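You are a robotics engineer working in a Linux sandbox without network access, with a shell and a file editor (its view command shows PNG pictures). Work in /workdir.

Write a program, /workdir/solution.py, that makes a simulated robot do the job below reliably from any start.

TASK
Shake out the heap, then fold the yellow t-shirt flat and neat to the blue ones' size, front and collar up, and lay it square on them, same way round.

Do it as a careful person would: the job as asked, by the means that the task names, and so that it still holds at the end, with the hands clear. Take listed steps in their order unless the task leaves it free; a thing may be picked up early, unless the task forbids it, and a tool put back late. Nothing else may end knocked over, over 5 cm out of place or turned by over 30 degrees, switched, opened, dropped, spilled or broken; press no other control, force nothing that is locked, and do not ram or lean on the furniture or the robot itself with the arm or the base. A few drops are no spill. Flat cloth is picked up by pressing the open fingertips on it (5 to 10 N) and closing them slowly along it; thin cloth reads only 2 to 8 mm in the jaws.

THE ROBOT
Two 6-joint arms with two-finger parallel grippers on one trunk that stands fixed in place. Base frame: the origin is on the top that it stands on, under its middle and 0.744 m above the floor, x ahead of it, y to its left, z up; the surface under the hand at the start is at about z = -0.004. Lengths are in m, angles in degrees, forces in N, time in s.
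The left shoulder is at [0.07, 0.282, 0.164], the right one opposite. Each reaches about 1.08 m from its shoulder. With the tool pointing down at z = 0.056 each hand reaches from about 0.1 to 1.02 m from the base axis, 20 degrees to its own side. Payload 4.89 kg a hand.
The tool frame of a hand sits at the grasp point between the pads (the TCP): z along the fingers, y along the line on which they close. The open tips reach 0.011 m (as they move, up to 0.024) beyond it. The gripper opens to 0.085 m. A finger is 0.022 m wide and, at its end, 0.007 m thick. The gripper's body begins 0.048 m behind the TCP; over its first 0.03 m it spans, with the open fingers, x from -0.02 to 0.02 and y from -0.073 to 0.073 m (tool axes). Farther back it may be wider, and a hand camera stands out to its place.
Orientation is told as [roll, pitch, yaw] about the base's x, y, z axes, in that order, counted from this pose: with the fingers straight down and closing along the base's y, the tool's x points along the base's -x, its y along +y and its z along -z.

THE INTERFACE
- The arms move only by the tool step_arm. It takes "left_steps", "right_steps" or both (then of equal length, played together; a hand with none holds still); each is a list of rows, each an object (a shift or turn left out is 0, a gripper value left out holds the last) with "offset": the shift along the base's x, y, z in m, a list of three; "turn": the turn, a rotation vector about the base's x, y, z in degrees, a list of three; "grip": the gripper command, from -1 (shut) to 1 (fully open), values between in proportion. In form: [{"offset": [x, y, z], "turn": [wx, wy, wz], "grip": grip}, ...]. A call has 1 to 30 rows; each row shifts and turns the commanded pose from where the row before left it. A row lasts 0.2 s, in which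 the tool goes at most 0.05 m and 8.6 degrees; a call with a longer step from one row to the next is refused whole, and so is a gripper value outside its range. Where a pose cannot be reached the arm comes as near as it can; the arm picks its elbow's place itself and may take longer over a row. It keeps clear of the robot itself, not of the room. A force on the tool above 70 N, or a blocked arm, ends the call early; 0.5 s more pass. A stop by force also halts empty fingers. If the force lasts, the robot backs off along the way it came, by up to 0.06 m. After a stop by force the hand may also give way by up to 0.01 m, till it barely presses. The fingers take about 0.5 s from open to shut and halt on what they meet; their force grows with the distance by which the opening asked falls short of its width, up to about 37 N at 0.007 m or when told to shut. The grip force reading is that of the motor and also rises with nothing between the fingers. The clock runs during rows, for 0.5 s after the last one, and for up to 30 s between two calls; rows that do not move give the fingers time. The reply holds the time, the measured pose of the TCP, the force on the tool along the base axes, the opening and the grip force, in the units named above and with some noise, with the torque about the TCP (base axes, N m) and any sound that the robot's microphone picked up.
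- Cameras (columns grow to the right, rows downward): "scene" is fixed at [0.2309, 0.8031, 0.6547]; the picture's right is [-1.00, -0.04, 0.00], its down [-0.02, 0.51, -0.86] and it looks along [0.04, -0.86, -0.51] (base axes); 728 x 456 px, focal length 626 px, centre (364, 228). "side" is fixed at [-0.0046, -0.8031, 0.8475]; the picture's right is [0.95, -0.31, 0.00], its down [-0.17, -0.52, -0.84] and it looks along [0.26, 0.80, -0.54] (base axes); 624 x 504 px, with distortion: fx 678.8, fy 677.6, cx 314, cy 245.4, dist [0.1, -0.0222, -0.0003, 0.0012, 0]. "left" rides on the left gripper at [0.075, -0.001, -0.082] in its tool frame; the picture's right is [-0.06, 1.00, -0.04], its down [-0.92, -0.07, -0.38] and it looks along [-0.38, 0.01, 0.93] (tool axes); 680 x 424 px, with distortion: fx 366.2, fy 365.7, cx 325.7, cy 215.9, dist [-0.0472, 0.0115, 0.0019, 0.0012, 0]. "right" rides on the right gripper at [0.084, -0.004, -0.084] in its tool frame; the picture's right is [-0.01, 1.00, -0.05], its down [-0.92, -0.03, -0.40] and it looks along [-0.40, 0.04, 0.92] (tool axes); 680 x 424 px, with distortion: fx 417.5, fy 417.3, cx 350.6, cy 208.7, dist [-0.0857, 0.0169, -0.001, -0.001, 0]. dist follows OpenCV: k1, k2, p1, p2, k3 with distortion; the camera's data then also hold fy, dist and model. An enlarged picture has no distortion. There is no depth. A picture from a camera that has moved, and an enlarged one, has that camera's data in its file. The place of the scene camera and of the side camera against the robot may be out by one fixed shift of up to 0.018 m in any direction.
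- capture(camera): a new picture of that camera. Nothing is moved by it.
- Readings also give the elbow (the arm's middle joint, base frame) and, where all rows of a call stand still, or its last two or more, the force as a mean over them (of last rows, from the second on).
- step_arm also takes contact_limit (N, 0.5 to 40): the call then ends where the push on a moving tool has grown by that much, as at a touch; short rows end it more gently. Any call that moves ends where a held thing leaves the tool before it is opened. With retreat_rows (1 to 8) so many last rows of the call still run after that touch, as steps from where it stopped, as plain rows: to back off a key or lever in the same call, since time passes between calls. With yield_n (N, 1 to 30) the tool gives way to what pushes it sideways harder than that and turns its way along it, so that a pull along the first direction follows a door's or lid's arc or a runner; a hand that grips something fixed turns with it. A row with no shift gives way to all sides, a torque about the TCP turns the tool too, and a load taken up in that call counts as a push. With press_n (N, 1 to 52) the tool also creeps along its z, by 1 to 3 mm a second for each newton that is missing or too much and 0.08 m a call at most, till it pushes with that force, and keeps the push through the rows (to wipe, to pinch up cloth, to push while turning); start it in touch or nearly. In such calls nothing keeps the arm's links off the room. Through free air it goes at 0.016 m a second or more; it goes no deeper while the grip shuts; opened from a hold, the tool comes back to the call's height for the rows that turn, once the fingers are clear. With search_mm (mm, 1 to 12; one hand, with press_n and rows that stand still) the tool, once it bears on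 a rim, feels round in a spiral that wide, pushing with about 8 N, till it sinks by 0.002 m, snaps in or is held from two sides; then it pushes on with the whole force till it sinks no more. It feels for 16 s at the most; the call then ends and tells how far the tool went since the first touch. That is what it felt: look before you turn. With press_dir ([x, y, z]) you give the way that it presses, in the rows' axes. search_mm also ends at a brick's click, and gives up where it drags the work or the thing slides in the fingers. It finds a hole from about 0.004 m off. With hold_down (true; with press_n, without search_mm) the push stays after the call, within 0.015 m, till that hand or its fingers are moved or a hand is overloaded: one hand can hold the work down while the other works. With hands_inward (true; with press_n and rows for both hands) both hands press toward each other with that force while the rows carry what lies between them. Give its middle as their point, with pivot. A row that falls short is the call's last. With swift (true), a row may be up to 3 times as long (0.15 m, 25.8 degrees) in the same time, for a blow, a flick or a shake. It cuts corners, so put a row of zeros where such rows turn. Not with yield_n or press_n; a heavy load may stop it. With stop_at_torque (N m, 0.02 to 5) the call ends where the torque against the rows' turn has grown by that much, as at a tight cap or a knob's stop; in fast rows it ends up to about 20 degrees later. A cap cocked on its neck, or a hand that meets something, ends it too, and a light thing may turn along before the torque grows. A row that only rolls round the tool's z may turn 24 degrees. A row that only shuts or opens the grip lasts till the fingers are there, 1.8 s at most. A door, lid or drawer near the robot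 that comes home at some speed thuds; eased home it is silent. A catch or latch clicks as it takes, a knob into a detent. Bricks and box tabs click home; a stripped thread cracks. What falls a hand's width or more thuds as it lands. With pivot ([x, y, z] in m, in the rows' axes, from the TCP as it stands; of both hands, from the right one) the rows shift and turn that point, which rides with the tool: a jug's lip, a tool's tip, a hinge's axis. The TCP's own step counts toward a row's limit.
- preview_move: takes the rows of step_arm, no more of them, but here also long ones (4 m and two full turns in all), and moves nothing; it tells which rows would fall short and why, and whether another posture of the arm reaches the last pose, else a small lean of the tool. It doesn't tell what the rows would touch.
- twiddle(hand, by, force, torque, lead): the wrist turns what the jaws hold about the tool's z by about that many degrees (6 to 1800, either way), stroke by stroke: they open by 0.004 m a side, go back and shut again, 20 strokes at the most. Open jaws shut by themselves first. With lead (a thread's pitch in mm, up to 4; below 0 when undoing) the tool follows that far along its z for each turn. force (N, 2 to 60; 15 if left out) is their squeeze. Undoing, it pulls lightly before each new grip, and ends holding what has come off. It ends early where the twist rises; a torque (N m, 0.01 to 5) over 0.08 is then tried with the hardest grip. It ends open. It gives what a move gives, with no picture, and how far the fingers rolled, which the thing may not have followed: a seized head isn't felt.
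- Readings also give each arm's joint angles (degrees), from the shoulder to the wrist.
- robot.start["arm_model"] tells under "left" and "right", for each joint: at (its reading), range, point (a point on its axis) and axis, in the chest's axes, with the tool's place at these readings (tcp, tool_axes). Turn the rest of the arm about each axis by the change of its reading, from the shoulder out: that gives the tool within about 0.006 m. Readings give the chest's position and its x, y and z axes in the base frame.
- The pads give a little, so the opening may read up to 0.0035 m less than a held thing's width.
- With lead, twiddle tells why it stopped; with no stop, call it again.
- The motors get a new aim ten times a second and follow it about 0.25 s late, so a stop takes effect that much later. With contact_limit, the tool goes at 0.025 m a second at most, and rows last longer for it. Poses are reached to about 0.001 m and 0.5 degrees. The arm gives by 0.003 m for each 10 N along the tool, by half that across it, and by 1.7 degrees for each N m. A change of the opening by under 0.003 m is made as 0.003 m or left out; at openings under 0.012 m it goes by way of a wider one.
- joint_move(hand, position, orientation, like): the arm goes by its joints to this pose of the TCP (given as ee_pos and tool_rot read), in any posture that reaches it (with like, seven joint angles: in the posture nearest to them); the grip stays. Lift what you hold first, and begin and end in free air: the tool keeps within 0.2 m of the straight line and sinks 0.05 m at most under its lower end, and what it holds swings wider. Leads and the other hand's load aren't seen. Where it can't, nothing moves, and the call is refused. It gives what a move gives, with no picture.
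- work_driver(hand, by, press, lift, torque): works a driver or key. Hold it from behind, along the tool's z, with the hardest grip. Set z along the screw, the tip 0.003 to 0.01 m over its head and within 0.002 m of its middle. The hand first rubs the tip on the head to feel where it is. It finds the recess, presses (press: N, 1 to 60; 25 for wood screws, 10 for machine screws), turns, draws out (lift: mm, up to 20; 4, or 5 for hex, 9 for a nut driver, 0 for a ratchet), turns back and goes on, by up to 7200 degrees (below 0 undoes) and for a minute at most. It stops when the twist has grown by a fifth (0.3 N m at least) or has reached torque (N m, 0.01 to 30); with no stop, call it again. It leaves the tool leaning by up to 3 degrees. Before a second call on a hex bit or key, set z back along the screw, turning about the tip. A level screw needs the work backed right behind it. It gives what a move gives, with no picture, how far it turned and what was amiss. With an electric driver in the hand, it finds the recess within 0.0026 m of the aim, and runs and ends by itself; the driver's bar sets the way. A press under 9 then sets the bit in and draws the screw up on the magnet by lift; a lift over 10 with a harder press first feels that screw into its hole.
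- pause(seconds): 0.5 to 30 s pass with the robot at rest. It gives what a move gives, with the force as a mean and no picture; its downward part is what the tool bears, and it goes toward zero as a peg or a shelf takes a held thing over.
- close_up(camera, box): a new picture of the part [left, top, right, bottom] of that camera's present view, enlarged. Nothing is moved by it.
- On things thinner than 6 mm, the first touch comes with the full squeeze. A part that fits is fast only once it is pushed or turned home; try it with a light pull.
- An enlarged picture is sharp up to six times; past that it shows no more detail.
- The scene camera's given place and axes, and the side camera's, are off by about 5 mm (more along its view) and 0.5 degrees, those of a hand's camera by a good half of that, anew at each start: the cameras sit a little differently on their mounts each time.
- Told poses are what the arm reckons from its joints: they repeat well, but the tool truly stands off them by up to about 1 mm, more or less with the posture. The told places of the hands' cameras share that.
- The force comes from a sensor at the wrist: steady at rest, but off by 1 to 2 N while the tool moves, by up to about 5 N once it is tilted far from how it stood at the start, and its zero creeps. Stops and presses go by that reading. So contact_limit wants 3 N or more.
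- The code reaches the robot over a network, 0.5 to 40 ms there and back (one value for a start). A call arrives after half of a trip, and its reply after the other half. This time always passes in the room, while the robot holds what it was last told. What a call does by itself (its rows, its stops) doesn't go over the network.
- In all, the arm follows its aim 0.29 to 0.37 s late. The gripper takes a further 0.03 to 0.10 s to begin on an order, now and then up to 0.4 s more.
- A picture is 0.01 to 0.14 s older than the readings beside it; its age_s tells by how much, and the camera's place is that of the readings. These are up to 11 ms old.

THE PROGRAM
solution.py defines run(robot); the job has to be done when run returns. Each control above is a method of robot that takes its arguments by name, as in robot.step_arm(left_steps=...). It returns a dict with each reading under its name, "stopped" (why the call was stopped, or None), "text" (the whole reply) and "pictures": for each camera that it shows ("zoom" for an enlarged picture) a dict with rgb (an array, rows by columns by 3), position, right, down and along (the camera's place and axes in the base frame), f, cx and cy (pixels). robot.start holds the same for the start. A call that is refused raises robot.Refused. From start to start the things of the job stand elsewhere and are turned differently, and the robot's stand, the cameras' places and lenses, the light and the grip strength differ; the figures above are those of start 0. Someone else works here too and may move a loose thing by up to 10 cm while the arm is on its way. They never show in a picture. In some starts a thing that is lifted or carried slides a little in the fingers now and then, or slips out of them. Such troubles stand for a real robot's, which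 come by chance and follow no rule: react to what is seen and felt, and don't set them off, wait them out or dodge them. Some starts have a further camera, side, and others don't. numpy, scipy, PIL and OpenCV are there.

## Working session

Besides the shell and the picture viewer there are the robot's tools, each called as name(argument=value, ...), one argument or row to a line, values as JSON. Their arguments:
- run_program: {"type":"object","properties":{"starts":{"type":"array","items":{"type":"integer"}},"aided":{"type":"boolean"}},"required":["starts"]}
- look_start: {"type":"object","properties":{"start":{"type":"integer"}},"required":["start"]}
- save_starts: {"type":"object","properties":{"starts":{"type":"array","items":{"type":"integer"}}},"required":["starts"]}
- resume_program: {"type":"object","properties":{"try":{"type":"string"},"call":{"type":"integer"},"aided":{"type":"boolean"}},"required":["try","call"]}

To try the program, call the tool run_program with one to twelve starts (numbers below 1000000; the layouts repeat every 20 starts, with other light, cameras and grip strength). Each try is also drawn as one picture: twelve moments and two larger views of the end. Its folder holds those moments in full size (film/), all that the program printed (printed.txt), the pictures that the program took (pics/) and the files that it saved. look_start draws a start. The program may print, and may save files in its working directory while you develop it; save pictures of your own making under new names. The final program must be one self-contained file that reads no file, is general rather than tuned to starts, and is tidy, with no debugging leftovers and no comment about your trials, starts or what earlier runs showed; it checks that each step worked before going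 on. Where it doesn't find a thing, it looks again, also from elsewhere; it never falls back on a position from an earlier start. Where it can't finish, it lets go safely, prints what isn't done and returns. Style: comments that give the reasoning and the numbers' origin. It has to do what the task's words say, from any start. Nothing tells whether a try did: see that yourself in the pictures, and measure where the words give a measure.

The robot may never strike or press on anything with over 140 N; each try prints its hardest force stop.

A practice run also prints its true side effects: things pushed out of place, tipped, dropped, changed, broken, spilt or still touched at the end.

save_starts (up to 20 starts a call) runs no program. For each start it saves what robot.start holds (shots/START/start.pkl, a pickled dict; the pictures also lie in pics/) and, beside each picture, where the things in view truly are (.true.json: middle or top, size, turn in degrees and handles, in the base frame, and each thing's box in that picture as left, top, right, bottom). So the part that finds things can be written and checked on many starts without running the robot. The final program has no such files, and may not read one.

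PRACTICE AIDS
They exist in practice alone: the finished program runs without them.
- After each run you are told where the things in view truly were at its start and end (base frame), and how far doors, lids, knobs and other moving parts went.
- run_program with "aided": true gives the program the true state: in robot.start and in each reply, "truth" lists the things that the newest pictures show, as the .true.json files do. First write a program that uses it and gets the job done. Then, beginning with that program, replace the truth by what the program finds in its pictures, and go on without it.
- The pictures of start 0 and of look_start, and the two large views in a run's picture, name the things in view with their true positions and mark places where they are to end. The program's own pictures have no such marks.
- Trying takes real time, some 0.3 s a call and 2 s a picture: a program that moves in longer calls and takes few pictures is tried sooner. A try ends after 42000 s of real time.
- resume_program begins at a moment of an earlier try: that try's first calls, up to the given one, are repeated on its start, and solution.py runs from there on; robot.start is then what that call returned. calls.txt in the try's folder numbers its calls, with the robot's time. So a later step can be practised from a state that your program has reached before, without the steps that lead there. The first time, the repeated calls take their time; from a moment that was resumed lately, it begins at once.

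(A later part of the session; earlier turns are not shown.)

```bash
cd /workdir && cat dev/build.sh dev/wrap.py dev/res.py dev/x2.py dev/proxy.py; ls dev; ls runs | tail -30
```

```text
cd /workdir && cat src/*.py dev/proxy.py dev/wrap.py "$@" > solution.py && python3 -c "import ast;ast.parse(open('/workdir/solution.py').read())"

# ---- development wrapper: logs and keeps what the program saw
import traceback
_run = run
def _short(x):
    if isinstance(x, np.ndarray): return np.round(x, 3).tolist() if x.size < 13 else f'<{x.shape}>'
    if isinstance(x, (float, np.floating)): return round(float(x), 3)
    if isinstance(x, (tuple, list)): return [_short(y) for y in x] if len(x) < 8 else f'<{len(x)}>'
    return x if isinstance(x, (int, str, bool, type(None), np.bool_)) else type(x).__name__
def run(robot):
    robot = Proxy(robot); G = globals(); state = {}
    def traced(owner, name, tag=False):
        f = G[name] if owner is None else getattr(owner, name)
        def g(*a, **k):
            t = time.process_time()
            if tag: robot.tag = name; robot.log('>>', name, *[_short(x) for x in a[1:] if not isinstance(x, View) and not (isinstance(x, np.ndarray) and x.size > 12)])
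            try: r = f(*a, **k)
            except Exception as e: robot.log('!!', name, repr(e)); raise
            robot.log('==', name, _short(r), f'cpu {time.process_time() - t:.1f}'); return r
        G.__setitem__(name, g) if owner is None else setattr(owner, name, g)
    for n in TRACE_F: traced(None, n)
    for n in TRACE_M: traced(Folder, n)
    for n in TRACE_T: traced(Folder, n, True)
    old = Folder.search
    def search(self, what, *a):
        v, m = old(self, what, *a); state['self'] = self
        with open(f'seen_{robot.n:03d}_{what.split()[1]}_{robot.tag}.pkl', 'wb') as f:
            pickle.dump(dict(pic=v.picture, hand=v.hand, poses=v.poses, height=self.room.table_z + a[-1], mask=np.packbits(m), truth=dict(robot.truth), stance=self.stance, pile=self.pile and tuple(self.pile),
                             room=(self.room.wall_normal, self.room.wall_distance, self.room.left_edge, self.room.table_z)), f)
        if robot.last['time_s'] - robot.start['time_s'] > SIM_LIMIT or os.path.exists('/workdir/STOP'): raise KeyboardInterrupt
        return v, m
    Folder.search = search
    for n, cams in SNAPS.items():
        def mk(f, n=n, cams=cams):
            def g(self, *a, **k):
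                try: return f(self, *a, **k)
                finally: robot.snap(n, *cams)
            return g
        setattr(Folder, n, mk(getattr(Folder, n)))
    follow = Folder.follow
    def follow2(self, *a, **k):
        follow(self, *a, **k)
        if robot.tag == 'stack' and robot.truth and (self.holds_cloth('left') or len(a) > 2): robot.snap('stage', 'right')
    if STAGES: Folder.follow = follow2
    if ONCE:
        def work(self):
            self.insist(self.survey, 3, 300)
            self.fold_and_check()
        Folder.work = work
    try:
        G.get('dev_run', _run)(robot)
        if 'dev_run' not in G and 'oblique' in G: oblique(state['self'], robot, state['self'].pile.middle, 0.04, 'obl')
    except KeyboardInterrupt: robot.log('TIME LIMIT')
    except Exception: robot.log('EXC', traceback.format_exc())
    robot.log('END')
TRACE_F = ['shift_between', 'find_collar', 'fit_pile', 'crease_area', 'folded_square', 'check_on_pile']
TRACE_M = ['best_laying', 'pull_taut', 'ready_to_fold', 'pinch']
TRACE_T = ['calibrate', 'draw_out', 'spread_by_ends', 'lay_flat', 'free_the_hands', 'fold', 'stack']
SNAPS = {}
SIM_LIMIT = 480
ONCE = True
STAGES = False

import glob
def setup(robot, tr, call):
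    f = [f for f in sorted(glob.glob(f'/workdir/runs/{tr}/seen_*yellow*')) if int(f.split('seen_')[1][:3]) <= call][-1]; d = pickle.load(open(f, 'rb'))
    robot.last = robot.pause(seconds=0.5); robot.start = dict(robot.last, pictures={h: robot.capture(h)['pictures'][h] for h in HANDS})
    robot.start['pictures'].update({c: 1 for c in ('scene', 'side') if c in pickle.load(open(f'/workdir/runs/{tr}/start.pkl', 'rb')).get('pictures', {})})
    b = Folder(robot); b.room = Room(*d['room'][:2]); b.room.left_edge, b.room.table_z = d['room'][2:]; b.pile = Parcel(*d['pile'])
    b.room.space = depth_inside(b.room.table() & ~FEET & ~polygon_mask(corners_of(b.pile)))
    b.shirt_area = outline(np.unpackbits(d['mask'])[:MAP_XY[..., 0].size].reshape(MAP_XY.shape[:2]) > 0)
    return b
def oblique(b, robot, xy, z, tag, n=2):
    """low views of a place, for judging the thickness"""
    done = []
    for a in (0, 90, 180, 270, 45, 135, 225, 315):
        for hand in HANDS[::-1]:
            if a in done or len(done) >= n: continue
            t = np.array([*xy, z]); d = direction(heading(b.pile.up) + a)
            p = b.cameras[hand].aimed(np.array([t + [*(0.24 * d), 0.17]]), t, [wrap(heading(-d))])
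            if b.room.arm_clearance(hand, p)[1][0] < 0.015: continue
            st = with_idle_hand(b.room, hand, p, b.stance, 0.15)
            if st is None: continue
            b.travel(st[0], 0.16, {hand: FULL_OPEN}); robot.snap(tag, hand); done.append(a)

# experiment: stroke or no stroke, stereo views round the pats, and always a second pass
def stereo(b, points, z, tag):
    v = b.look(points, z, 0.05)
    if not v: return
    s = b.stance.copy(); i = HANDS.index(v.hand); y = tool_axes(s[i])[:, 1]; b.robot.snap(tag, v.hand)
    for k in (0.09, -0.09, 0.06, -0.06):
        t = s.copy(); t[i, :3] += k * y
        if b.room.is_free([s, t]): b.follow([t]); b.robot.snap(tag, v.hand); return
def _patch():
    smooth, crease, pfold, pchest = Folder.smooth_sleeve, Folder.crease_sides, Folder.pat_fold, Folder.pat_chest
    Folder.passes = 0
    def smooth_sleeve(self, shirt, side, beneath, tuck):
        stroke = bool((start_no() // 20 + self.passes) % 2); self.robot.log('SLEEVE', side, round(tuck, 3), 'stroke', stroke)
        old, self.robot.tag = self.robot.tag, 'sleeve'; self.look(on_shirt(shirt, [[0, -0.1], [0, 0.1], [0.2, 0.1], [0.2, -0.1]])); self.robot.tag = old
        smooth(self, shirt, side, beneath, tuck, stroke)
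    def pat_fold(self, parcel):
        stereo(self, corners_of(self.pile), 0.06, 'sterA'); pfold(self, parcel); stereo(self, corners_of(self.pile), 0.06, 'sterB')
    def pat_chest(self):
        pchest(self); stereo(self, corners_of(self.pile), 0.06, 'sterC')
    def work(self):
        self.insist(self.survey, 3, 300)
        for self.passes in range(2):
            try: self.fold_and_check()
            except Failed as e: self.robot.log('PASS FAILED', e)
            else: self.robot.log('PASS OK')
            if self.reading['time_s'] > 520: break
    Folder.smooth_sleeve, Folder.pat_fold, Folder.pat_chest, Folder.work = smooth_sleeve, pat_fold, pat_chest, work
_patch(); ONCE = False; SIM_LIMIT = 850; TRACE_M += ['pat', 'let_go']

import os, pickle, time
def start_no(): return int(os.getcwd().split('start')[-1].split('_')[0])
class Proxy:
    def __init__(s, r):
        s.r = r; s.start = r.start; s.Refused = r.Refused; s.t0 = time.time(); s.n = 0; s.f = open('log.txt', 'w'); s.last = r.start; s.tag = ''
        s.truth = {}; s.note(r.start)
        pickle.dump(r.start, open('start.pkl', 'wb'))
    def note(s, r):
        tr = r.get('truth') or []
        for t in tr:
            if 'yellow' in t['name']: s.truth['shirt'] = t
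        bl = sorted([t for t in tr if 'blue' in t['name']], key=lambda t: -t['top_z'])
        if bl: s.truth['pile'] = bl[0]
    def log(s, *a): print(f'[{time.time()-s.t0:5.0f} {s.last["time_s"]:6.1f} #{s.n}]', *a, flush=True, file=s.f)
    def step_arm(s, **kw):
        r = s.last = s.r.step_arm(**kw); s.n += 1
        n = len(kw.get('left_steps') or kw.get('right_steps'))
        extra = [l for l in r['text'].split('\n') if not l.startswith(('time_s', 'left_', 'right_', 'chest', 'left joints', 'right joints'))]
        s.log(f'  {n}r', *[f'{k}={v}' for k, v in kw.items() if 'steps' not in k], *[f"{h[0]}:{r[h+'_ee_pos']} F{r[h+'_ft_force']} o{r[h+'_opening']*1000:.1f}".replace(', ', ',') for h in HANDS], *extra)
        return r
    def preview_move(s, **kw):
        s.n += 1; return s.r.preview_move(**kw)
    def pause(s, **kw):
        s.n += 1; s.last = s.r.pause(**kw); return s.last
    def capture(s, camera):
        r = s.r.capture(camera=camera); s.n += 1; s.note(r)
        with open(f'cap_{s.n:03d}_{camera}_{s.tag}.pkl', 'wb') as f: pickle.dump({'pic': r['pictures'][camera], 'truth': r.get('truth'), 'last': {k: v for k, v in s.last.items() if k != 'pictures'}}, f)
        t = s.truth.get('shirt')
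        s.log('  cap', camera, s.tag, *([t['own_corners'], t['neck'], t['lies_open'], t['top_z']] if t and r.get('truth') else []))
        return r
    def snap(s, tag, *cams):
        old, s.tag = s.tag, tag
        for c in cams or ('scene', 'side'):
            if c in s.start['pictures'] or c in HANDS or not s.start['pictures']: s.capture(c)
        s.tag = old
    def close_up(s, camera, box):
        r = s.r.close_up(camera=camera, box=box); s.n += 1
        with open(f'cap_{s.n:03d}_{camera}_zoom{s.tag}.pkl', 'wb') as f: pickle.dump({'pic': r['pictures']['zoom'], 'truth': r.get('truth'), 'last': {k: v for k, v in s.last.items() if k != 'pictures'}}, f)
        s.log('  zoom', camera, box, r['pictures']['zoom']['rgb'].shape)
        return r
base0.py
base1.py
build.sh
caps.py
e1.py
e10.py
e11.py
e12.py
e13.py
e14.py
e15.py
e16.py
e17.py
e2.py
e3.py
e4.py
e5.py
e6.py
e7.py
e8.py
e9.py
ed.py
ends.py
fake.py
fake2.py
fit.py
foldlines.py
folds.py
hmap.py
layouts.pkl
layouts.py
lg.sh
lib.py
lib_tail.py
maps.py
mont.py
old44.py
pat.py
pinches.py
proxy.py
r.py
r45.py
replay.py
res.py
seen.py
seg.py
show.sh
spike.py
t1.py
t10.py
t11.py
t12.py
t13.py
t14.py
t15.py
t16.py
t17.py
t18.py
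t19.py
t2.py
t20.py
t21.py
t22.py
t23.py
t24.py
t25.py
t26.py
t27.py
t28.py
t29.py
t3.py
t30.py
t31.py
t32.py
t33.py
t34.py
t35.py
t36.py
t37.py
t38.py
t39.py
t4.py
t40.py
t41.py
t42.py
t43.py
t44.py
t45.py
t46.py
t47.py
t48.py
t49.py
t5.py
t50.py
t51.py
t52.py
t53.py
t54.py
t55.py
t56.py
t57.py
t58.py
t59.py
t6.py
t60.py
t61.py
t62.py
t63.py
t64.py
t65.py
t66.py
t67.py
t68.py
t69.py
t7.py
t70.py
t71.py
t8.py
t9.py
vis0.py
wrap.py
x1.py
x2.py
031_start138
031_start139
032_start121
033_start121
034_start121
035_start127
036_start140
036_start141
036_start142
036_start143
036_start144
036_start145
036_start146
036_start148
036_start152
036_start154
036_start157
036_start159
037_start161
037_start168
037_start169
037_start171
037_start175
037_start178
037_start184
037_start185
037_start187
037_start190
037_start193
037_start196
```

```bash
cd /workdir && cat dev/t70.py dev/t68.py dev/seen.py dev/ed.py dev/lib.py; ls runs/037_start161 | head -30; grep -v '^ ' runs/037_start161/printed.txt | head -120
```

```text
# what stacking does: all in the pile's frame (left positive), mm
exec(open('/workdir/dev/t59.py').read().split("if __name__=='__main__':\n  T")[0])
def edges(m,P,xs):
    L=(MAP_XY[m]-P.middle)@np.array([P.up,perp(P.up)]).T
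    return np.array([[f(L[np.abs(L[:,0]-x)<0.006,1]) for f in (np.max,np.min)] for x in xs]), np.percentile([L[np.abs(L[:,1]-y)<0.004,0].min() for y in np.linspace(-0.05,0.05,9)],50), L[:,0].max()
R=[]; num=lambda f:int(f.split('seen_')[1][:3])
for run in sys.argv[1:]:
    F=sorted(glob.glob(f'{run}/seen_*yellow*')); log=open(run+'/log.txt').read().split('\n')
    for S in seqs(run):
        A=[(f,area_of(load_seen(f)[1])) for f in S]; pa=[f for f,a in A if a<0.055][-1:]
        nxt=[f for f in itertools.takewhile(lambda f:'_stack' in f,F[F.index(S[-1])+1:]) if pickle.load(open(f,'rb'))['height']>0.03]
        if not(pa and nxt): continue
        _,m0,d0=load_seen(S[0]); s=fit_shirt(m0); _,m1,d1=load_seen(pa[0]); _,m2,d2=load_seen(nxt[0]); P=Parcel(*d2['pile']); p=fit_parcel(m1,-s.down)
        first=max((1,-1),key=functools.partial(tuck_of,m0,s))
        def loc(d,P,sg): t=d['truth']['shirt']; return 1000*(np.array(t['own_corners'][:2]+[t['neck']])[:,:2]-P.middle)@np.array([P.up,sg*perp(P.up)]).T
        a,b=loc(d1,p,-1),loc(d2,P,1); e,lo,hi=edges(m2,P,(-0.08,0,0.07)); e=1000*e
        rows=[l for l in log if re.search(r'#(\d+)\]   \d+r',l) and num(pa[0])<int(re.search(r'#(\d+)',l)[1])<num(nxt[0])]
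        held=[l for l in rows if all(1<float(x)<18 for x in re.findall(r' o([\d.]+)',l))]; pos=lambda l:np.array([eval(x) for x in re.findall(r'[lr]:(\[.*?\])',l)])
        q0,q1=pos(held[-3]),pos(held[-1])
        h0=1000*(q0[:,:2]-p.middle)@-perp(p.up); h1=1000*(q1[:,:2]-P.middle)@perp(P.up)
        r=[first,wrap(heading(P.up)-heading(-p.up)),1000*(p.width-P.width),a[2,1],b[2,1]-a[2,1],a[:2,1].mean(),b[:2,1].mean()-a[:2,1].mean(),np.ptp(a[:,1][:2]),np.ptp(b[:2,1]),*(e[:,0]-e[:,1]-1000*P.width),*e.mean(1),1000*(lo+P.length/2),1000*(hi-P.length/2),b[2,0]-500*P.length,b[:2,0].mean()-500*P.length,*h0,*h1]
        R.append(r); print(run[-3:],' '.join(f'{x:5.0f}' for x in r))
print('   ',' '.join(f'{x:>5}' for x in 'first turn dW neck0 dneck hem0 dhem gap0 gap1 Wfold Wmid Wcol mfold mmid mcol lo hi neckx hemx l0 r0 l1 r1'.split()))
print('avg',' '.join(f'{x:5.0f}' for x in np.mean(R,0))); print('std',' '.join(f'{x:5.0f}' for x in np.std(R,0)))
# strip, parcel and the end, each in its own frame (the end mirrored so that the sides match)
exec(open('/workdir/dev/t59.py').read().split("if __name__=='__main__':\n  T")[0])
def tile(f,o,up,box,xr,txt,mirror=False,S=900):
    v,m,d=load_seen(f); xs=np.arange(xr[1],xr[0],-1/S); ys=np.arange(0.125,-0.125,-1/S)*(-1 if mirror else 1)
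    xy=placed(np.stack(np.meshgrid(xs,ys,indexing='ij'),-1),o,up)
    im=cv2.remap(v.picture['rgb'],project(v.picture,np.dstack([xy,np.full(xy.shape[:2],d['height'])])).astype(np.float32),None,cv2.INTER_CUBIC)
    im=np.clip(im*(150/np.median(im[...,1])),0,255).astype(np.uint8); A=np.array([up,perp(up)]).T
    px=lambda p: np.round((((np.asarray(p)[...,:2]-o)@A-[xs[0],ys[0]])/[xs[1]-xs[0],ys[1]-ys[0]])[...,::-1]).astype(np.int32)
    cv2.polylines(im,[px(corners_of(box))],True,(0,0,255)); t=d['truth'].get('shirt')
    if t:
        for p,col in zip(t['own_corners']+[t['neck']],[(255,0,0),(255,0,255),(0,200,0),(0,255,255),(0,0,255)]): cv2.circle(im,tuple(map(int,px(p))),4,col,1)
    cv2.putText(im,txt,(3,12),0,0.45,(255,255,255),1); return im
T=[]
for run in sys.argv[1:]:
    F=sorted(glob.glob(f'{run}/seen_*yellow*'))
    for S in seqs(run):
        A=[(f,area_of(load_seen(f)[1])) for f in S]; st=[f for f,a in A if 0.055<a<0.088][-1:]; pa=[f for f,a in A if a<0.055][-1:]
        nxt=[f for f in itertools.takewhile(lambda f:'_stack' in f,F[F.index(S[-1])+1:]) if pickle.load(open(f,'rb'))['height']>0.03]
        if not(st and pa and nxt): continue
        s=fit_shirt(load_seen(S[0])[1]); P=Parcel(*load_seen(nxt[0])[2]['pile']); p=fit_parcel(load_seen(pa[0])[1],-s.down)
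        T.append(np.hstack([tile(st[0],p.middle,p.up,p,(-0.14,0.14),str(start_of(run))),tile(pa[0],p.middle,p.up,p,(-0.14,0.14),''),tile(nxt[0],P.middle,P.up,P,(-0.14,0.14),'',True)]))
grid(T,2)
# viewer for seen_*.pkl: COLS R SCALE files -> my/m.png
exec(open('/workdir/dev/lib.py').read())
def load_seen(f):
    d=pickle.load(open(f,'rb')); v=View(d['pic'],d['hand'],d['poses'],d['height'])
    m=np.unpackbits(d['mask'])[:MAP_XY[...,0].size].reshape(MAP_XY.shape[:2])>0
    return v,m,d
def room_of(d):
    r=Room(*d['room'][:2]); r.left_edge,r.table_z=d['room'][2:]
    if d['pile']: r.space=depth_inside(r.table()&~FEET&~polygon_mask(corners_of(Parcel(*d['pile']))))
    return r
def draw(f,R,S,fit=True,mask=None,vd=None):
    v,m,d=vd or load_seen(f)
    if mask is not None: m=mask
    o=outline(m); c=(o.min(0)+o.max(0))/2
    n=int(2*R/CELL*S); g=(np.arange(n)+0.5)/n*2*R-R
    xy=np.stack(np.meshgrid(c[0]-g,c[1]-g,indexing='ij'),-1)
    px=project(v.picture,np.dstack([xy,np.full((n,n),d['height'])])).astype(np.float32)
    im=cv2.remap(v.picture['rgb'],px,None,cv2.INTER_CUBIC)
    P=lambda p: np.round(((c-np.asarray(p)[...,:2]+R)/(2*R)*n)[...,::-1]).astype(np.int32)
    for p in P(o)[::2]: cv2.circle(im,tuple(map(int,p)),0,(255,0,0),-1)
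    txt=re.sub(r'.*runs/\d+_start|\.pkl|seen_|yellow_','',f)
    if 'yellow' in f and fit:
        s=fit_shirt(m); t2=f'a{area_of(m):.3f} m{s.matched.sum()} s{s.size:.2f} F{int(front_is_up(v,m,s))}'
        if s.matched.sum()>60:
            for p,k in zip(P(on_shirt(s,RIM)),s.matched): cv2.circle(im,tuple(map(int,p)),1,(0,255,0) if k else (0,0,0),-1)
        cv2.putText(im,t2,(3,n-5),0,0.42,(255,255,255),1)
    t=d['truth'].get('shirt')
    if t:
        for p,col in zip(t['own_corners']+[t['neck']],[(255,0,0),(255,0,255),(0,200,0),(0,255,255),(0,0,255)]): cv2.circle(im,tuple(map(int,P(p))),4,col,1)
    cv2.putText(im,txt,(3,12),0,0.42,(255,255,255),1)
    return im
if __name__=='__main__':
    grid([draw(f,float(sys.argv[2]),float(sys.argv[3])) for f in sys.argv[4:]],int(sys.argv[1]))
def sub(path, old, new, count=1):
    s=open(path).read(); assert old in s, (path, old); open(path,'w').write(s.replace(old,new,count))
def between(path, first, last, new):
    s=open(path).read(); a=s.index(first); b=s.index(last,a+1) if last else len(s); open(path,'w').write(s[:a]+new+s[b:])
import glob, pickle, json, sys, time, os
for _f in sorted(glob.glob('/workdir/src/*.py')):
    exec(compile(open(_f).read(), _f, 'exec'))
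sys.path.insert(0,'/workdir/dev')
from caps import grid
np.set_printoptions(precision=3, suppress=True, linewidth=200)
def pose_from(p, rpy):
    R = Rotation.from_euler('xyz', rpy, degrees=True); z = R.apply(UP)
    lean = unit(z[:2]) * math.degrees(math.acos(min(1, z[2])))
    rest = Rotation.from_rotvec([-lean[1], lean[0], 0], degrees=True).inv() * R
    return pose(p, p[2], rest.as_rotvec(degrees=True)[2], lean)
def poses_of(r): return {h: pose_from(r[h+'_ee_pos'], r[h+'_tool_rot']) for h in HANDS}
WALLS=[(-10,.709),(14,.621),(7.5,.741),(14.5,.669),(11,.629),(-2.5,.739),(-5.5,.703),(4,.729),(32,.563),(4.5,.703),(-2,.725),(9,.737),(8,.707),(-4.5,.739),(0,.663),(-8,.715),(-12.5,.663),(-10,.721),(3,.711),(-5,.651)]
import re
def start_of(f): return int(re.search(r'start(\d+)',f)[1])
def load_view(f, z=0.0):
    d=pickle.load(open(f,'rb')); hand='left' if '_left_' in f else 'right'
    return View(d['pic'],hand,poses_of(d['last']),z), d
def crop(im, box=(0.05,0.75,-0.2,0.6)):
    (c0,r0),(c1,r1)=np.round(to_cells([[box[0],box[2]],[box[1],box[3]]])).astype(int); return im[r0:r1,c0:c1]
def gray(a,lo,hi): return np.repeat((np.clip((a-lo)/(hi-lo),0,1)*255).astype(np.uint8)[...,None],3,-1)
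def table_of(f,v):
    a,dist=WALLS[start_of(f)%20]; n=direction(a)
    t=(MAP_XY@n<dist-0.012)&(MAP_XY[...,0]>-0.06)&(MAP_XY[...,1]>-0.55)&(np.linalg.norm(MAP_XY,axis=-1)>0.07)
    for h in HANDS: t&=np.abs(MAP_XY-BASE[h][:2]).max(-1)>0.108
    e=find_table_edge([v],[a+90])
    if e[2]>0.05: t&=MAP_XY@e[0]<e[1]-0.012
    return t&v.seen,perp(n)
def shirt_of(f,z=0.0):
    v,d=load_view(f,z); t,g=table_of(f,v); p=find_blue(v,t); p=grow(largest_part(p),0) if grow(p,-12).any() else p&False
    return v,d,find_shirt(v,t&~grow(p,3),g),p
def sub(path, old, new, count=1):
    s=open(path).read(); assert old in s, (path, old); open(path,'w').write(s.replace(old,new,count))
calls.txt
cap_002_left_.pkl
cap_004_right_.pkl
cap_006_right_.pkl
cap_008_right_.pkl
cap_010_right_.pkl
cap_016_left_calibrate.pkl
cap_018_left_calibrate.pkl
cap_020_right_calibrate.pkl
cap_022_right_calibrate.pkl
cap_024_left_free_the_hands.pkl
cap_033_left_draw_out.pkl
cap_042_left_draw_out.pkl
cap_054_left_spread_by_ends.pkl
cap_065_left_lay_flat.pkl
cap_076_left_lay_flat.pkl
cap_087_left_lay_flat.pkl
cap_098_left_lay_flat.pkl
cap_109_left_lay_flat.pkl
cap_120_left_lay_flat.pkl
cap_129_left_draw_out.pkl
cap_138_left_draw_out.pkl
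cap_150_left_spread_by_ends.pkl
cap_161_left_lay_flat.pkl
cap_174_left_lay_flat.pkl
cap_186_left_lay_flat.pkl
cap_197_left_lay_flat.pkl
cap_208_left_lay_flat.pkl
cap_219_left_lay_flat.pkl
cap_228_left_draw_out.pkl
Trying again: the shirt doesn't come to lie flat
```

```bash
cd /workdir && python3 dev/seen.py 7 0.32 0.75 $(ls runs/037_start161/seen_*yellow* | head -35); grep -E '>>|==|!!' runs/037_start161/log.txt | grep -v pinch | cut -c1-170 | head -120
```

```text
[   11    6.2 #6] == fit_pile [[0.364, -0.075], [0.824, -0.566], 0.209, 0.174] cpu 0.1
[   34   23.2 #14] >> calibrate left [0.036, 0.157]
[   39   28.4 #18] == shift_between [0.004, -0.004] cpu 0.1
[   39   28.4 #18] == calibrate None cpu 0.2
[   39   28.4 #18] >> calibrate right [0.036, 0.157]
[   47   36.2 #22] == shift_between [0.006, 0.0] cpu 0.1
[   47   36.2 #22] == calibrate None cpu 0.3
[   47   36.2 #22] >> free_the_hands
[   47   36.2 #22] == let_go None cpu 0.0
[   47   36.2 #22] == free_the_hands [0.0, 0.0] cpu 0.0
[   59   43.6 #24] >> draw_out [0.0, 0.0] 0.04
[   61   43.6 #24] == best_laying [[2.277, ['left'], '<(11, 2, 6)>'], [[[[-0.087, 0.172], [-0.992, -0.128], 0.04, 0.0]], [0.423, 0.462], [0.5, 0.866]]] cpu 0.0
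[  271   58.8 #31] == draw_out [0.5, 0.866] cpu 0.8
[  273   60.7 #33] >> draw_out [0.5, 0.866] 0.028
[  273   60.7 #33] == best_laying [[0.335, ['left'], '<(11, 2, 6)>'], [[[[0.174, 0.127], [-0.554, -0.832], 0.028, 0.0]], [0.236, 0.053], [-0.259, -0.966]]] cpu 0.0
[  385   75.1 #40] == draw_out [-0.259, -0.966] cpu 0.2
[  389   77.2 #42] >> spread_by_ends [-0.259, -0.966]
[  441   77.2 #42] == best_laying [[17.565, ['right', 'left'], '<(11, 2, 6)>'], [[[[0.234, 0.043], [-0.23, -0.973], 0.028, 0.0], [[0.362, 0.503], [0.067, 0.998], 0.028, 0
[  561  110.2 #48] == pull_taut 0.446 cpu 0.0
[  639  117.3 #52] == spread_by_ends [-0.543, 0.84] cpu 22.7
[  645  122.8 #54] == ready_to_fold False cpu 0.0
[  645  122.8 #54] >> lay_flat [[0.073, 0.45], [0.611, -0.792], 1.002, '<(168,)>', '<(168,)>'] True True
[  701  122.8 #54] == best_laying [None, None] cpu 0.8
[  701  122.8 #54] == lay_flat None cpu 56.1
[  701  122.8 #54] >> lay_flat [[0.073, 0.45], [0.611, -0.792], 1.002, '<(168,)>', '<(168,)>'] True False
[  702  122.8 #54] == best_laying [[7.207, ['right', 'left'], '<(11, 2, 6)>'], [[[[0.428, 0.203], [0.611, -0.792], 0.028, 0.0], [[0.223, 0.038], [0.611, -0.792], 0.028, 0
[  811  163.8 #59] == pull_taut 0.277 cpu 0.0
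[  905  171.8 #63] == lay_flat [-0.814, -0.581] cpu 1.8
[  910  175.9 #65] == crease_area 0.0 cpu 0.0
[  910  175.9 #65] == ready_to_fold False cpu 0.1
[  910  175.9 #65] >> lay_flat [[0.422, 0.269], [-0.813, -0.583], 1.007, '<(168,)>', '<(168,)>'] False True
[  911  175.9 #65] == best_laying [[4.196, ['left', 'right'], '<(11, 2, 6)>'], [[[[0.316, 0.362], [0.538, 0.843], 0.028, 0.0], [[0.477, 0.139], [0.971, 0.239], 0.028, 0.0
[  983  187.8 #70] == pull_taut 0.277 cpu 0.0
[ 1046  194.7 #74] == lay_flat [0.835, 0.551] cpu 1.6
[ 1050  197.9 #76] == ready_to_fold False cpu 0.0
[ 1050  197.9 #76] >> lay_flat [[0.452, 0.299], [-0.841, -0.541], 1.011, '<(168,)>', '<(168,)>'] True True
[ 1051  197.9 #76] == best_laying [None, None] cpu 0.8
[ 1051  197.9 #76] == lay_flat None cpu 0.8
[ 1051  197.9 #76] >> lay_flat [[0.452, 0.299], [-0.841, -0.541], 1.011, '<(168,)>', '<(168,)>'] False True
[ 1053  197.9 #76] == best_laying [[4.208, ['left', 'right'], '<(11, 2, 6)>'], [[[[0.351, 0.397], [0.58, 0.814], 0.028, 0.0], [[0.5, 0.165], [0.982, 0.189], 0.028, 0.0]],
[ 1140  211.2 #81] == pull_taut 0.273 cpu 0.0
[ 1209  218.2 #85] == lay_flat [0.835, 0.551] cpu 1.6
[ 1213  221.2 #87] == ready_to_fold False cpu 0.0
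[ 1213  221.2 #87] >> lay_flat [[0.455, 0.303], [-0.838, -0.545], 0.996, '<(168,)>', '<(168,)>'] True True
[ 1214  221.2 #87] == best_laying [None, None] cpu 0.7
[ 1214  221.2 #87] == lay_flat None cpu 0.7
[ 1214  221.2 #87] >> lay_flat [[0.455, 0.303], [-0.838, -0.545], 0.996, '<(168,)>', '<(168,)>'] False True
[ 1215  221.2 #87] == best_laying [[4.208, ['left', 'right'], '<(11, 2, 6)>'], [[[[0.353, 0.398], [0.576, 0.818], 0.028, 0.0], [[0.501, 0.172], [0.981, 0.195], 0.028, 0.0
[ 1300  233.9 #92] == pull_taut 0.266 cpu 0.0
[ 1377  240.9 #96] == lay_flat [0.835, 0.551] cpu 1.6
[ 1381  244.1 #98] == ready_to_fold False cpu 0.0
[ 1381  244.1 #98] >> lay_flat [[0.462, 0.306], [-0.836, -0.548], 0.991, '<(168,)>', '<(168,)>'] True True
[ 1382  244.1 #98] == best_laying [None, None] cpu 0.9
[ 1382  244.1 #98] == lay_flat None cpu 0.9
[ 1382  244.1 #98] >> lay_flat [[0.462, 0.306], [-0.836, -0.548], 0.991, '<(168,)>', '<(168,)>'] False True
[ 1384  244.1 #98] == best_laying [[4.16, ['left', 'right'], '<(11, 2, 6)>'], [[[[0.362, 0.402], [0.573, 0.82], 0.028, 0.0], [[0.515, 0.176], [0.98, 0.199], 0.028, 0.0]],
[ 1467  256.9 #103] == pull_taut 0.27 cpu 0.0
[ 1540  263.8 #107] == lay_flat [0.835, 0.551] cpu 1.7
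[ 1544  266.9 #109] == ready_to_fold False cpu 0.0
[ 1544  266.9 #109] >> lay_flat [[0.456, 0.3], [-0.845, -0.535], 0.993, '<(168,)>', '<(168,)>'] True True
[ 1545  266.9 #109] == best_laying [None, None] cpu 0.7
[ 1545  266.9 #109] == lay_flat None cpu 0.7
[ 1545  266.9 #109] >> lay_flat [[0.456, 0.3], [-0.845, -0.535], 0.993, '<(168,)>', '<(168,)>'] False True
[ 1546  266.9 #109] == best_laying [[4.208, ['left', 'right'], '<(11, 2, 6)>'], [[[[0.358, 0.399], [0.586, 0.811], 0.028, 0.0], [[0.503, 0.169], [0.983, 0.183], 0.028, 0.
[ 1637  279.4 #114] == pull_taut 0.269 cpu 0.0
[ 1711  286.4 #118] == lay_flat [0.835, 0.551] cpu 1.4
[ 1715  289.5 #120] == ready_to_fold False cpu 0.0
[ 1715  289.5 #120] >> draw_out [0.835, 0.551] 0.028
[ 1715  289.5 #120] == best_laying [[0.774, ['left'], '<(11, 2, 6)>'], [[[[0.196, -0.053], [-0.168, -0.986], 0.028, 0.0]], [0.443, 0.133], [0.259, -0.966]]] cpu 0.0
[ 1881  306.1 #127] == draw_out [0.259, -0.966] cpu 0.4
[ 1884  308.3 #129] >> draw_out [0.259, -0.966] 0.028
[ 1884  308.3 #129] == best_laying [[0.335, ['left'], '<(11, 2, 6)>'], [[[[0.37, 0.605], [0.258, 0.966], 0.028, 0.0]], [0.34, 0.165], [-0.0, -1.0]]] cpu 0.0
[ 2043  324.8 #136] == draw_out [-0.0, -1.0] cpu 0.2
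[ 2046  326.9 #138] >> spread_by_ends [-0.0, -1.0]
[ 2047  326.9 #138] == best_laying [[16.553, ['right', 'left'], '<(11, 2, 6)>'], [[[[0.338, 0.157], [-0.022, -1.0], 0.028, 0.0], [[0.306, 0.644], [-0.306, 0.952], 0.028, 
[ 2174  339.5 #144] == pull_taut 0.447 cpu 0.0
[ 2281  346.4 #148] == spread_by_ends [-0.543, 0.84] cpu 1.3
[ 2288  351.7 #150] == ready_to_fold False cpu 0.0
[ 2288  351.7 #150] >> lay_flat [[0.092, 0.432], [0.563, -0.826], 1.028, '<(168,)>', '<(168,)>'] True True
[ 2289  351.7 #150] == best_laying [None, None] cpu 0.8
[ 2289  351.7 #150] == lay_flat None cpu 0.8
[ 2289  351.7 #150] >> lay_flat [[0.092, 0.432], [0.563, -0.826], 1.028, '<(168,)>', '<(168,)>'] True False
[ 2289  351.7 #150] == best_laying [[6.55, ['right', 'left'], '<(11, 2, 6)>'], [[[[0.455, 0.151], [0.563, -0.826], 0.028, 0.0], [[0.218, 0.004], [0.563, -0.826], 0.028, 0
[ 2377  364.7 #155] == pull_taut 0.289 cpu 0.0
[ 2477  372.2 #159] == lay_flat [-0.841, -0.541] cpu 0.5
[ 2483  377.4 #161] == ready_to_fold False cpu 0.0
[ 2483  377.4 #161] >> lay_flat [[0.403, 0.275], [-0.834, -0.551], 1.007, '<(168,)>', '<(168,)>'] False True
[ 2484  377.4 #161] == best_laying [[5.627, ['left', 'right'], '<(11, 2, 6)>'], [[[[0.302, 0.374], [0.57, 0.822], 0.028, 0.0], [[0.453, 0.143], [0.979, 0.202], 0.028, 0.0
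[ 2586  390.7 #168] == pull_taut 0.276 cpu 0.0
[ 2663  397.7 #172] == lay_flat [0.835, 0.551] cpu 1.6
[ 2667  400.8 #174] == ready_to_fold False cpu 0.0
[ 2667  400.8 #174] >> lay_flat [[0.45, 0.306], [-0.822, -0.569], 1.002, '<(168,)>', '<(168,)>'] True True
[ 2668  400.8 #174] == best_laying [None, None] cpu 0.8
[ 2668  400.8 #174] == lay_flat None cpu 0.8
[ 2668  400.8 #174] >> lay_flat [[0.45, 0.306], [-0.822, -0.569], 1.002, '<(168,)>', '<(168,)>'] False True
[ 2669  400.8 #174] == best_laying [[4.268, ['left', 'right'], '<(11, 2, 6)>'], [[[[0.347, 0.403], [0.552, 0.834], 0.028, 0.0], [[0.499, 0.175], [0.975, 0.223], 0.028, 0.
[ 2766  414.3 #180] == pull_taut 0.271 cpu 0.0
[ 2840  421.2 #184] == lay_flat [0.835, 0.551] cpu 1.6
[ 2844  424.5 #186] == ready_to_fold False cpu 0.0
[ 2844  424.5 #186] >> lay_flat [[0.454, 0.31], [-0.808, -0.589], 0.992, '<(168,)>', '<(168,)>'] True True
[ 2845  424.5 #186] == best_laying [None, None] cpu 0.9
[ 2845  424.5 #186] == lay_flat None cpu 0.9
[ 2845  424.5 #186] >> lay_flat [[0.454, 0.31], [-0.808, -0.589], 0.992, '<(168,)>', '<(168,)>'] False True
[ 2847  424.5 #186] == best_laying [[4.307, ['left', 'right'], '<(11, 2, 6)>'], [[[[0.35, 0.402], [0.531, 0.847], 0.028, 0.0], [[0.503, 0.181], [0.969, 0.247], 0.028, 0.0
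[ 2951  438.2 #191] == pull_taut 0.264 cpu 0.0
[ 3034  445.0 #195] == lay_flat [0.835, 0.551] cpu 1.7
[ 3039  448.9 #197] == ready_to_fold False cpu 0.0
[ 3039  448.9 #197] >> lay_flat [[0.453, 0.308], [-0.81, -0.586], 0.986, '<(168,)>', '<(168,)>'] True True
[ 3040  448.9 #197] == best_laying [None, None] cpu 0.8
[ 3040  448.9 #197] == lay_flat None cpu 0.8
[ 3040  448.9 #197] >> lay_flat [[0.453, 0.308], [-0.81, -0.586], 0.986, '<(168,)>', '<(168,)>'] False True
[ 3041  448.9 #197] == best_laying [[4.257, ['left', 'right'], '<(11, 2, 6)>'], [[[[0.35, 0.4], [0.535, 0.845], 0.028, 0.0], [[0.505, 0.18], [0.97, 0.243], 0.028, 0.0]], 
[ 3145  463.1 #202] == pull_taut 0.264 cpu 0.0
[ 3241  471.1 #206] == lay_flat [0.835, 0.551] cpu 1.5
[ 3245  475.0 #208] == ready_to_fold False cpu 0.0
[ 3245  475.0 #208] >> lay_flat [[0.462, 0.301], [-0.84, -0.543], 0.982, '<(168,)>', '<(168,)>'] True True
[ 3246  475.0 #208] == best_laying [None, None] cpu 0.7
[ 3246  475.0 #208] == lay_flat None cpu 0.7
[ 3246  475.0 #208] >> lay_flat [[0.462, 0.301], [-0.84, -0.543], 0.982, '<(168,)>', '<(168,)>'] False True
[ 3247  475.0 #208] == best_laying [[3.745, ['left', 'right'], '<(11, 2, 6)>'], [[[[0.363, 0.396], [0.578, 0.816], 0.028, 0.0], [[0.511, 0.172], [0.981, 0.192], 0.028, 0.
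```

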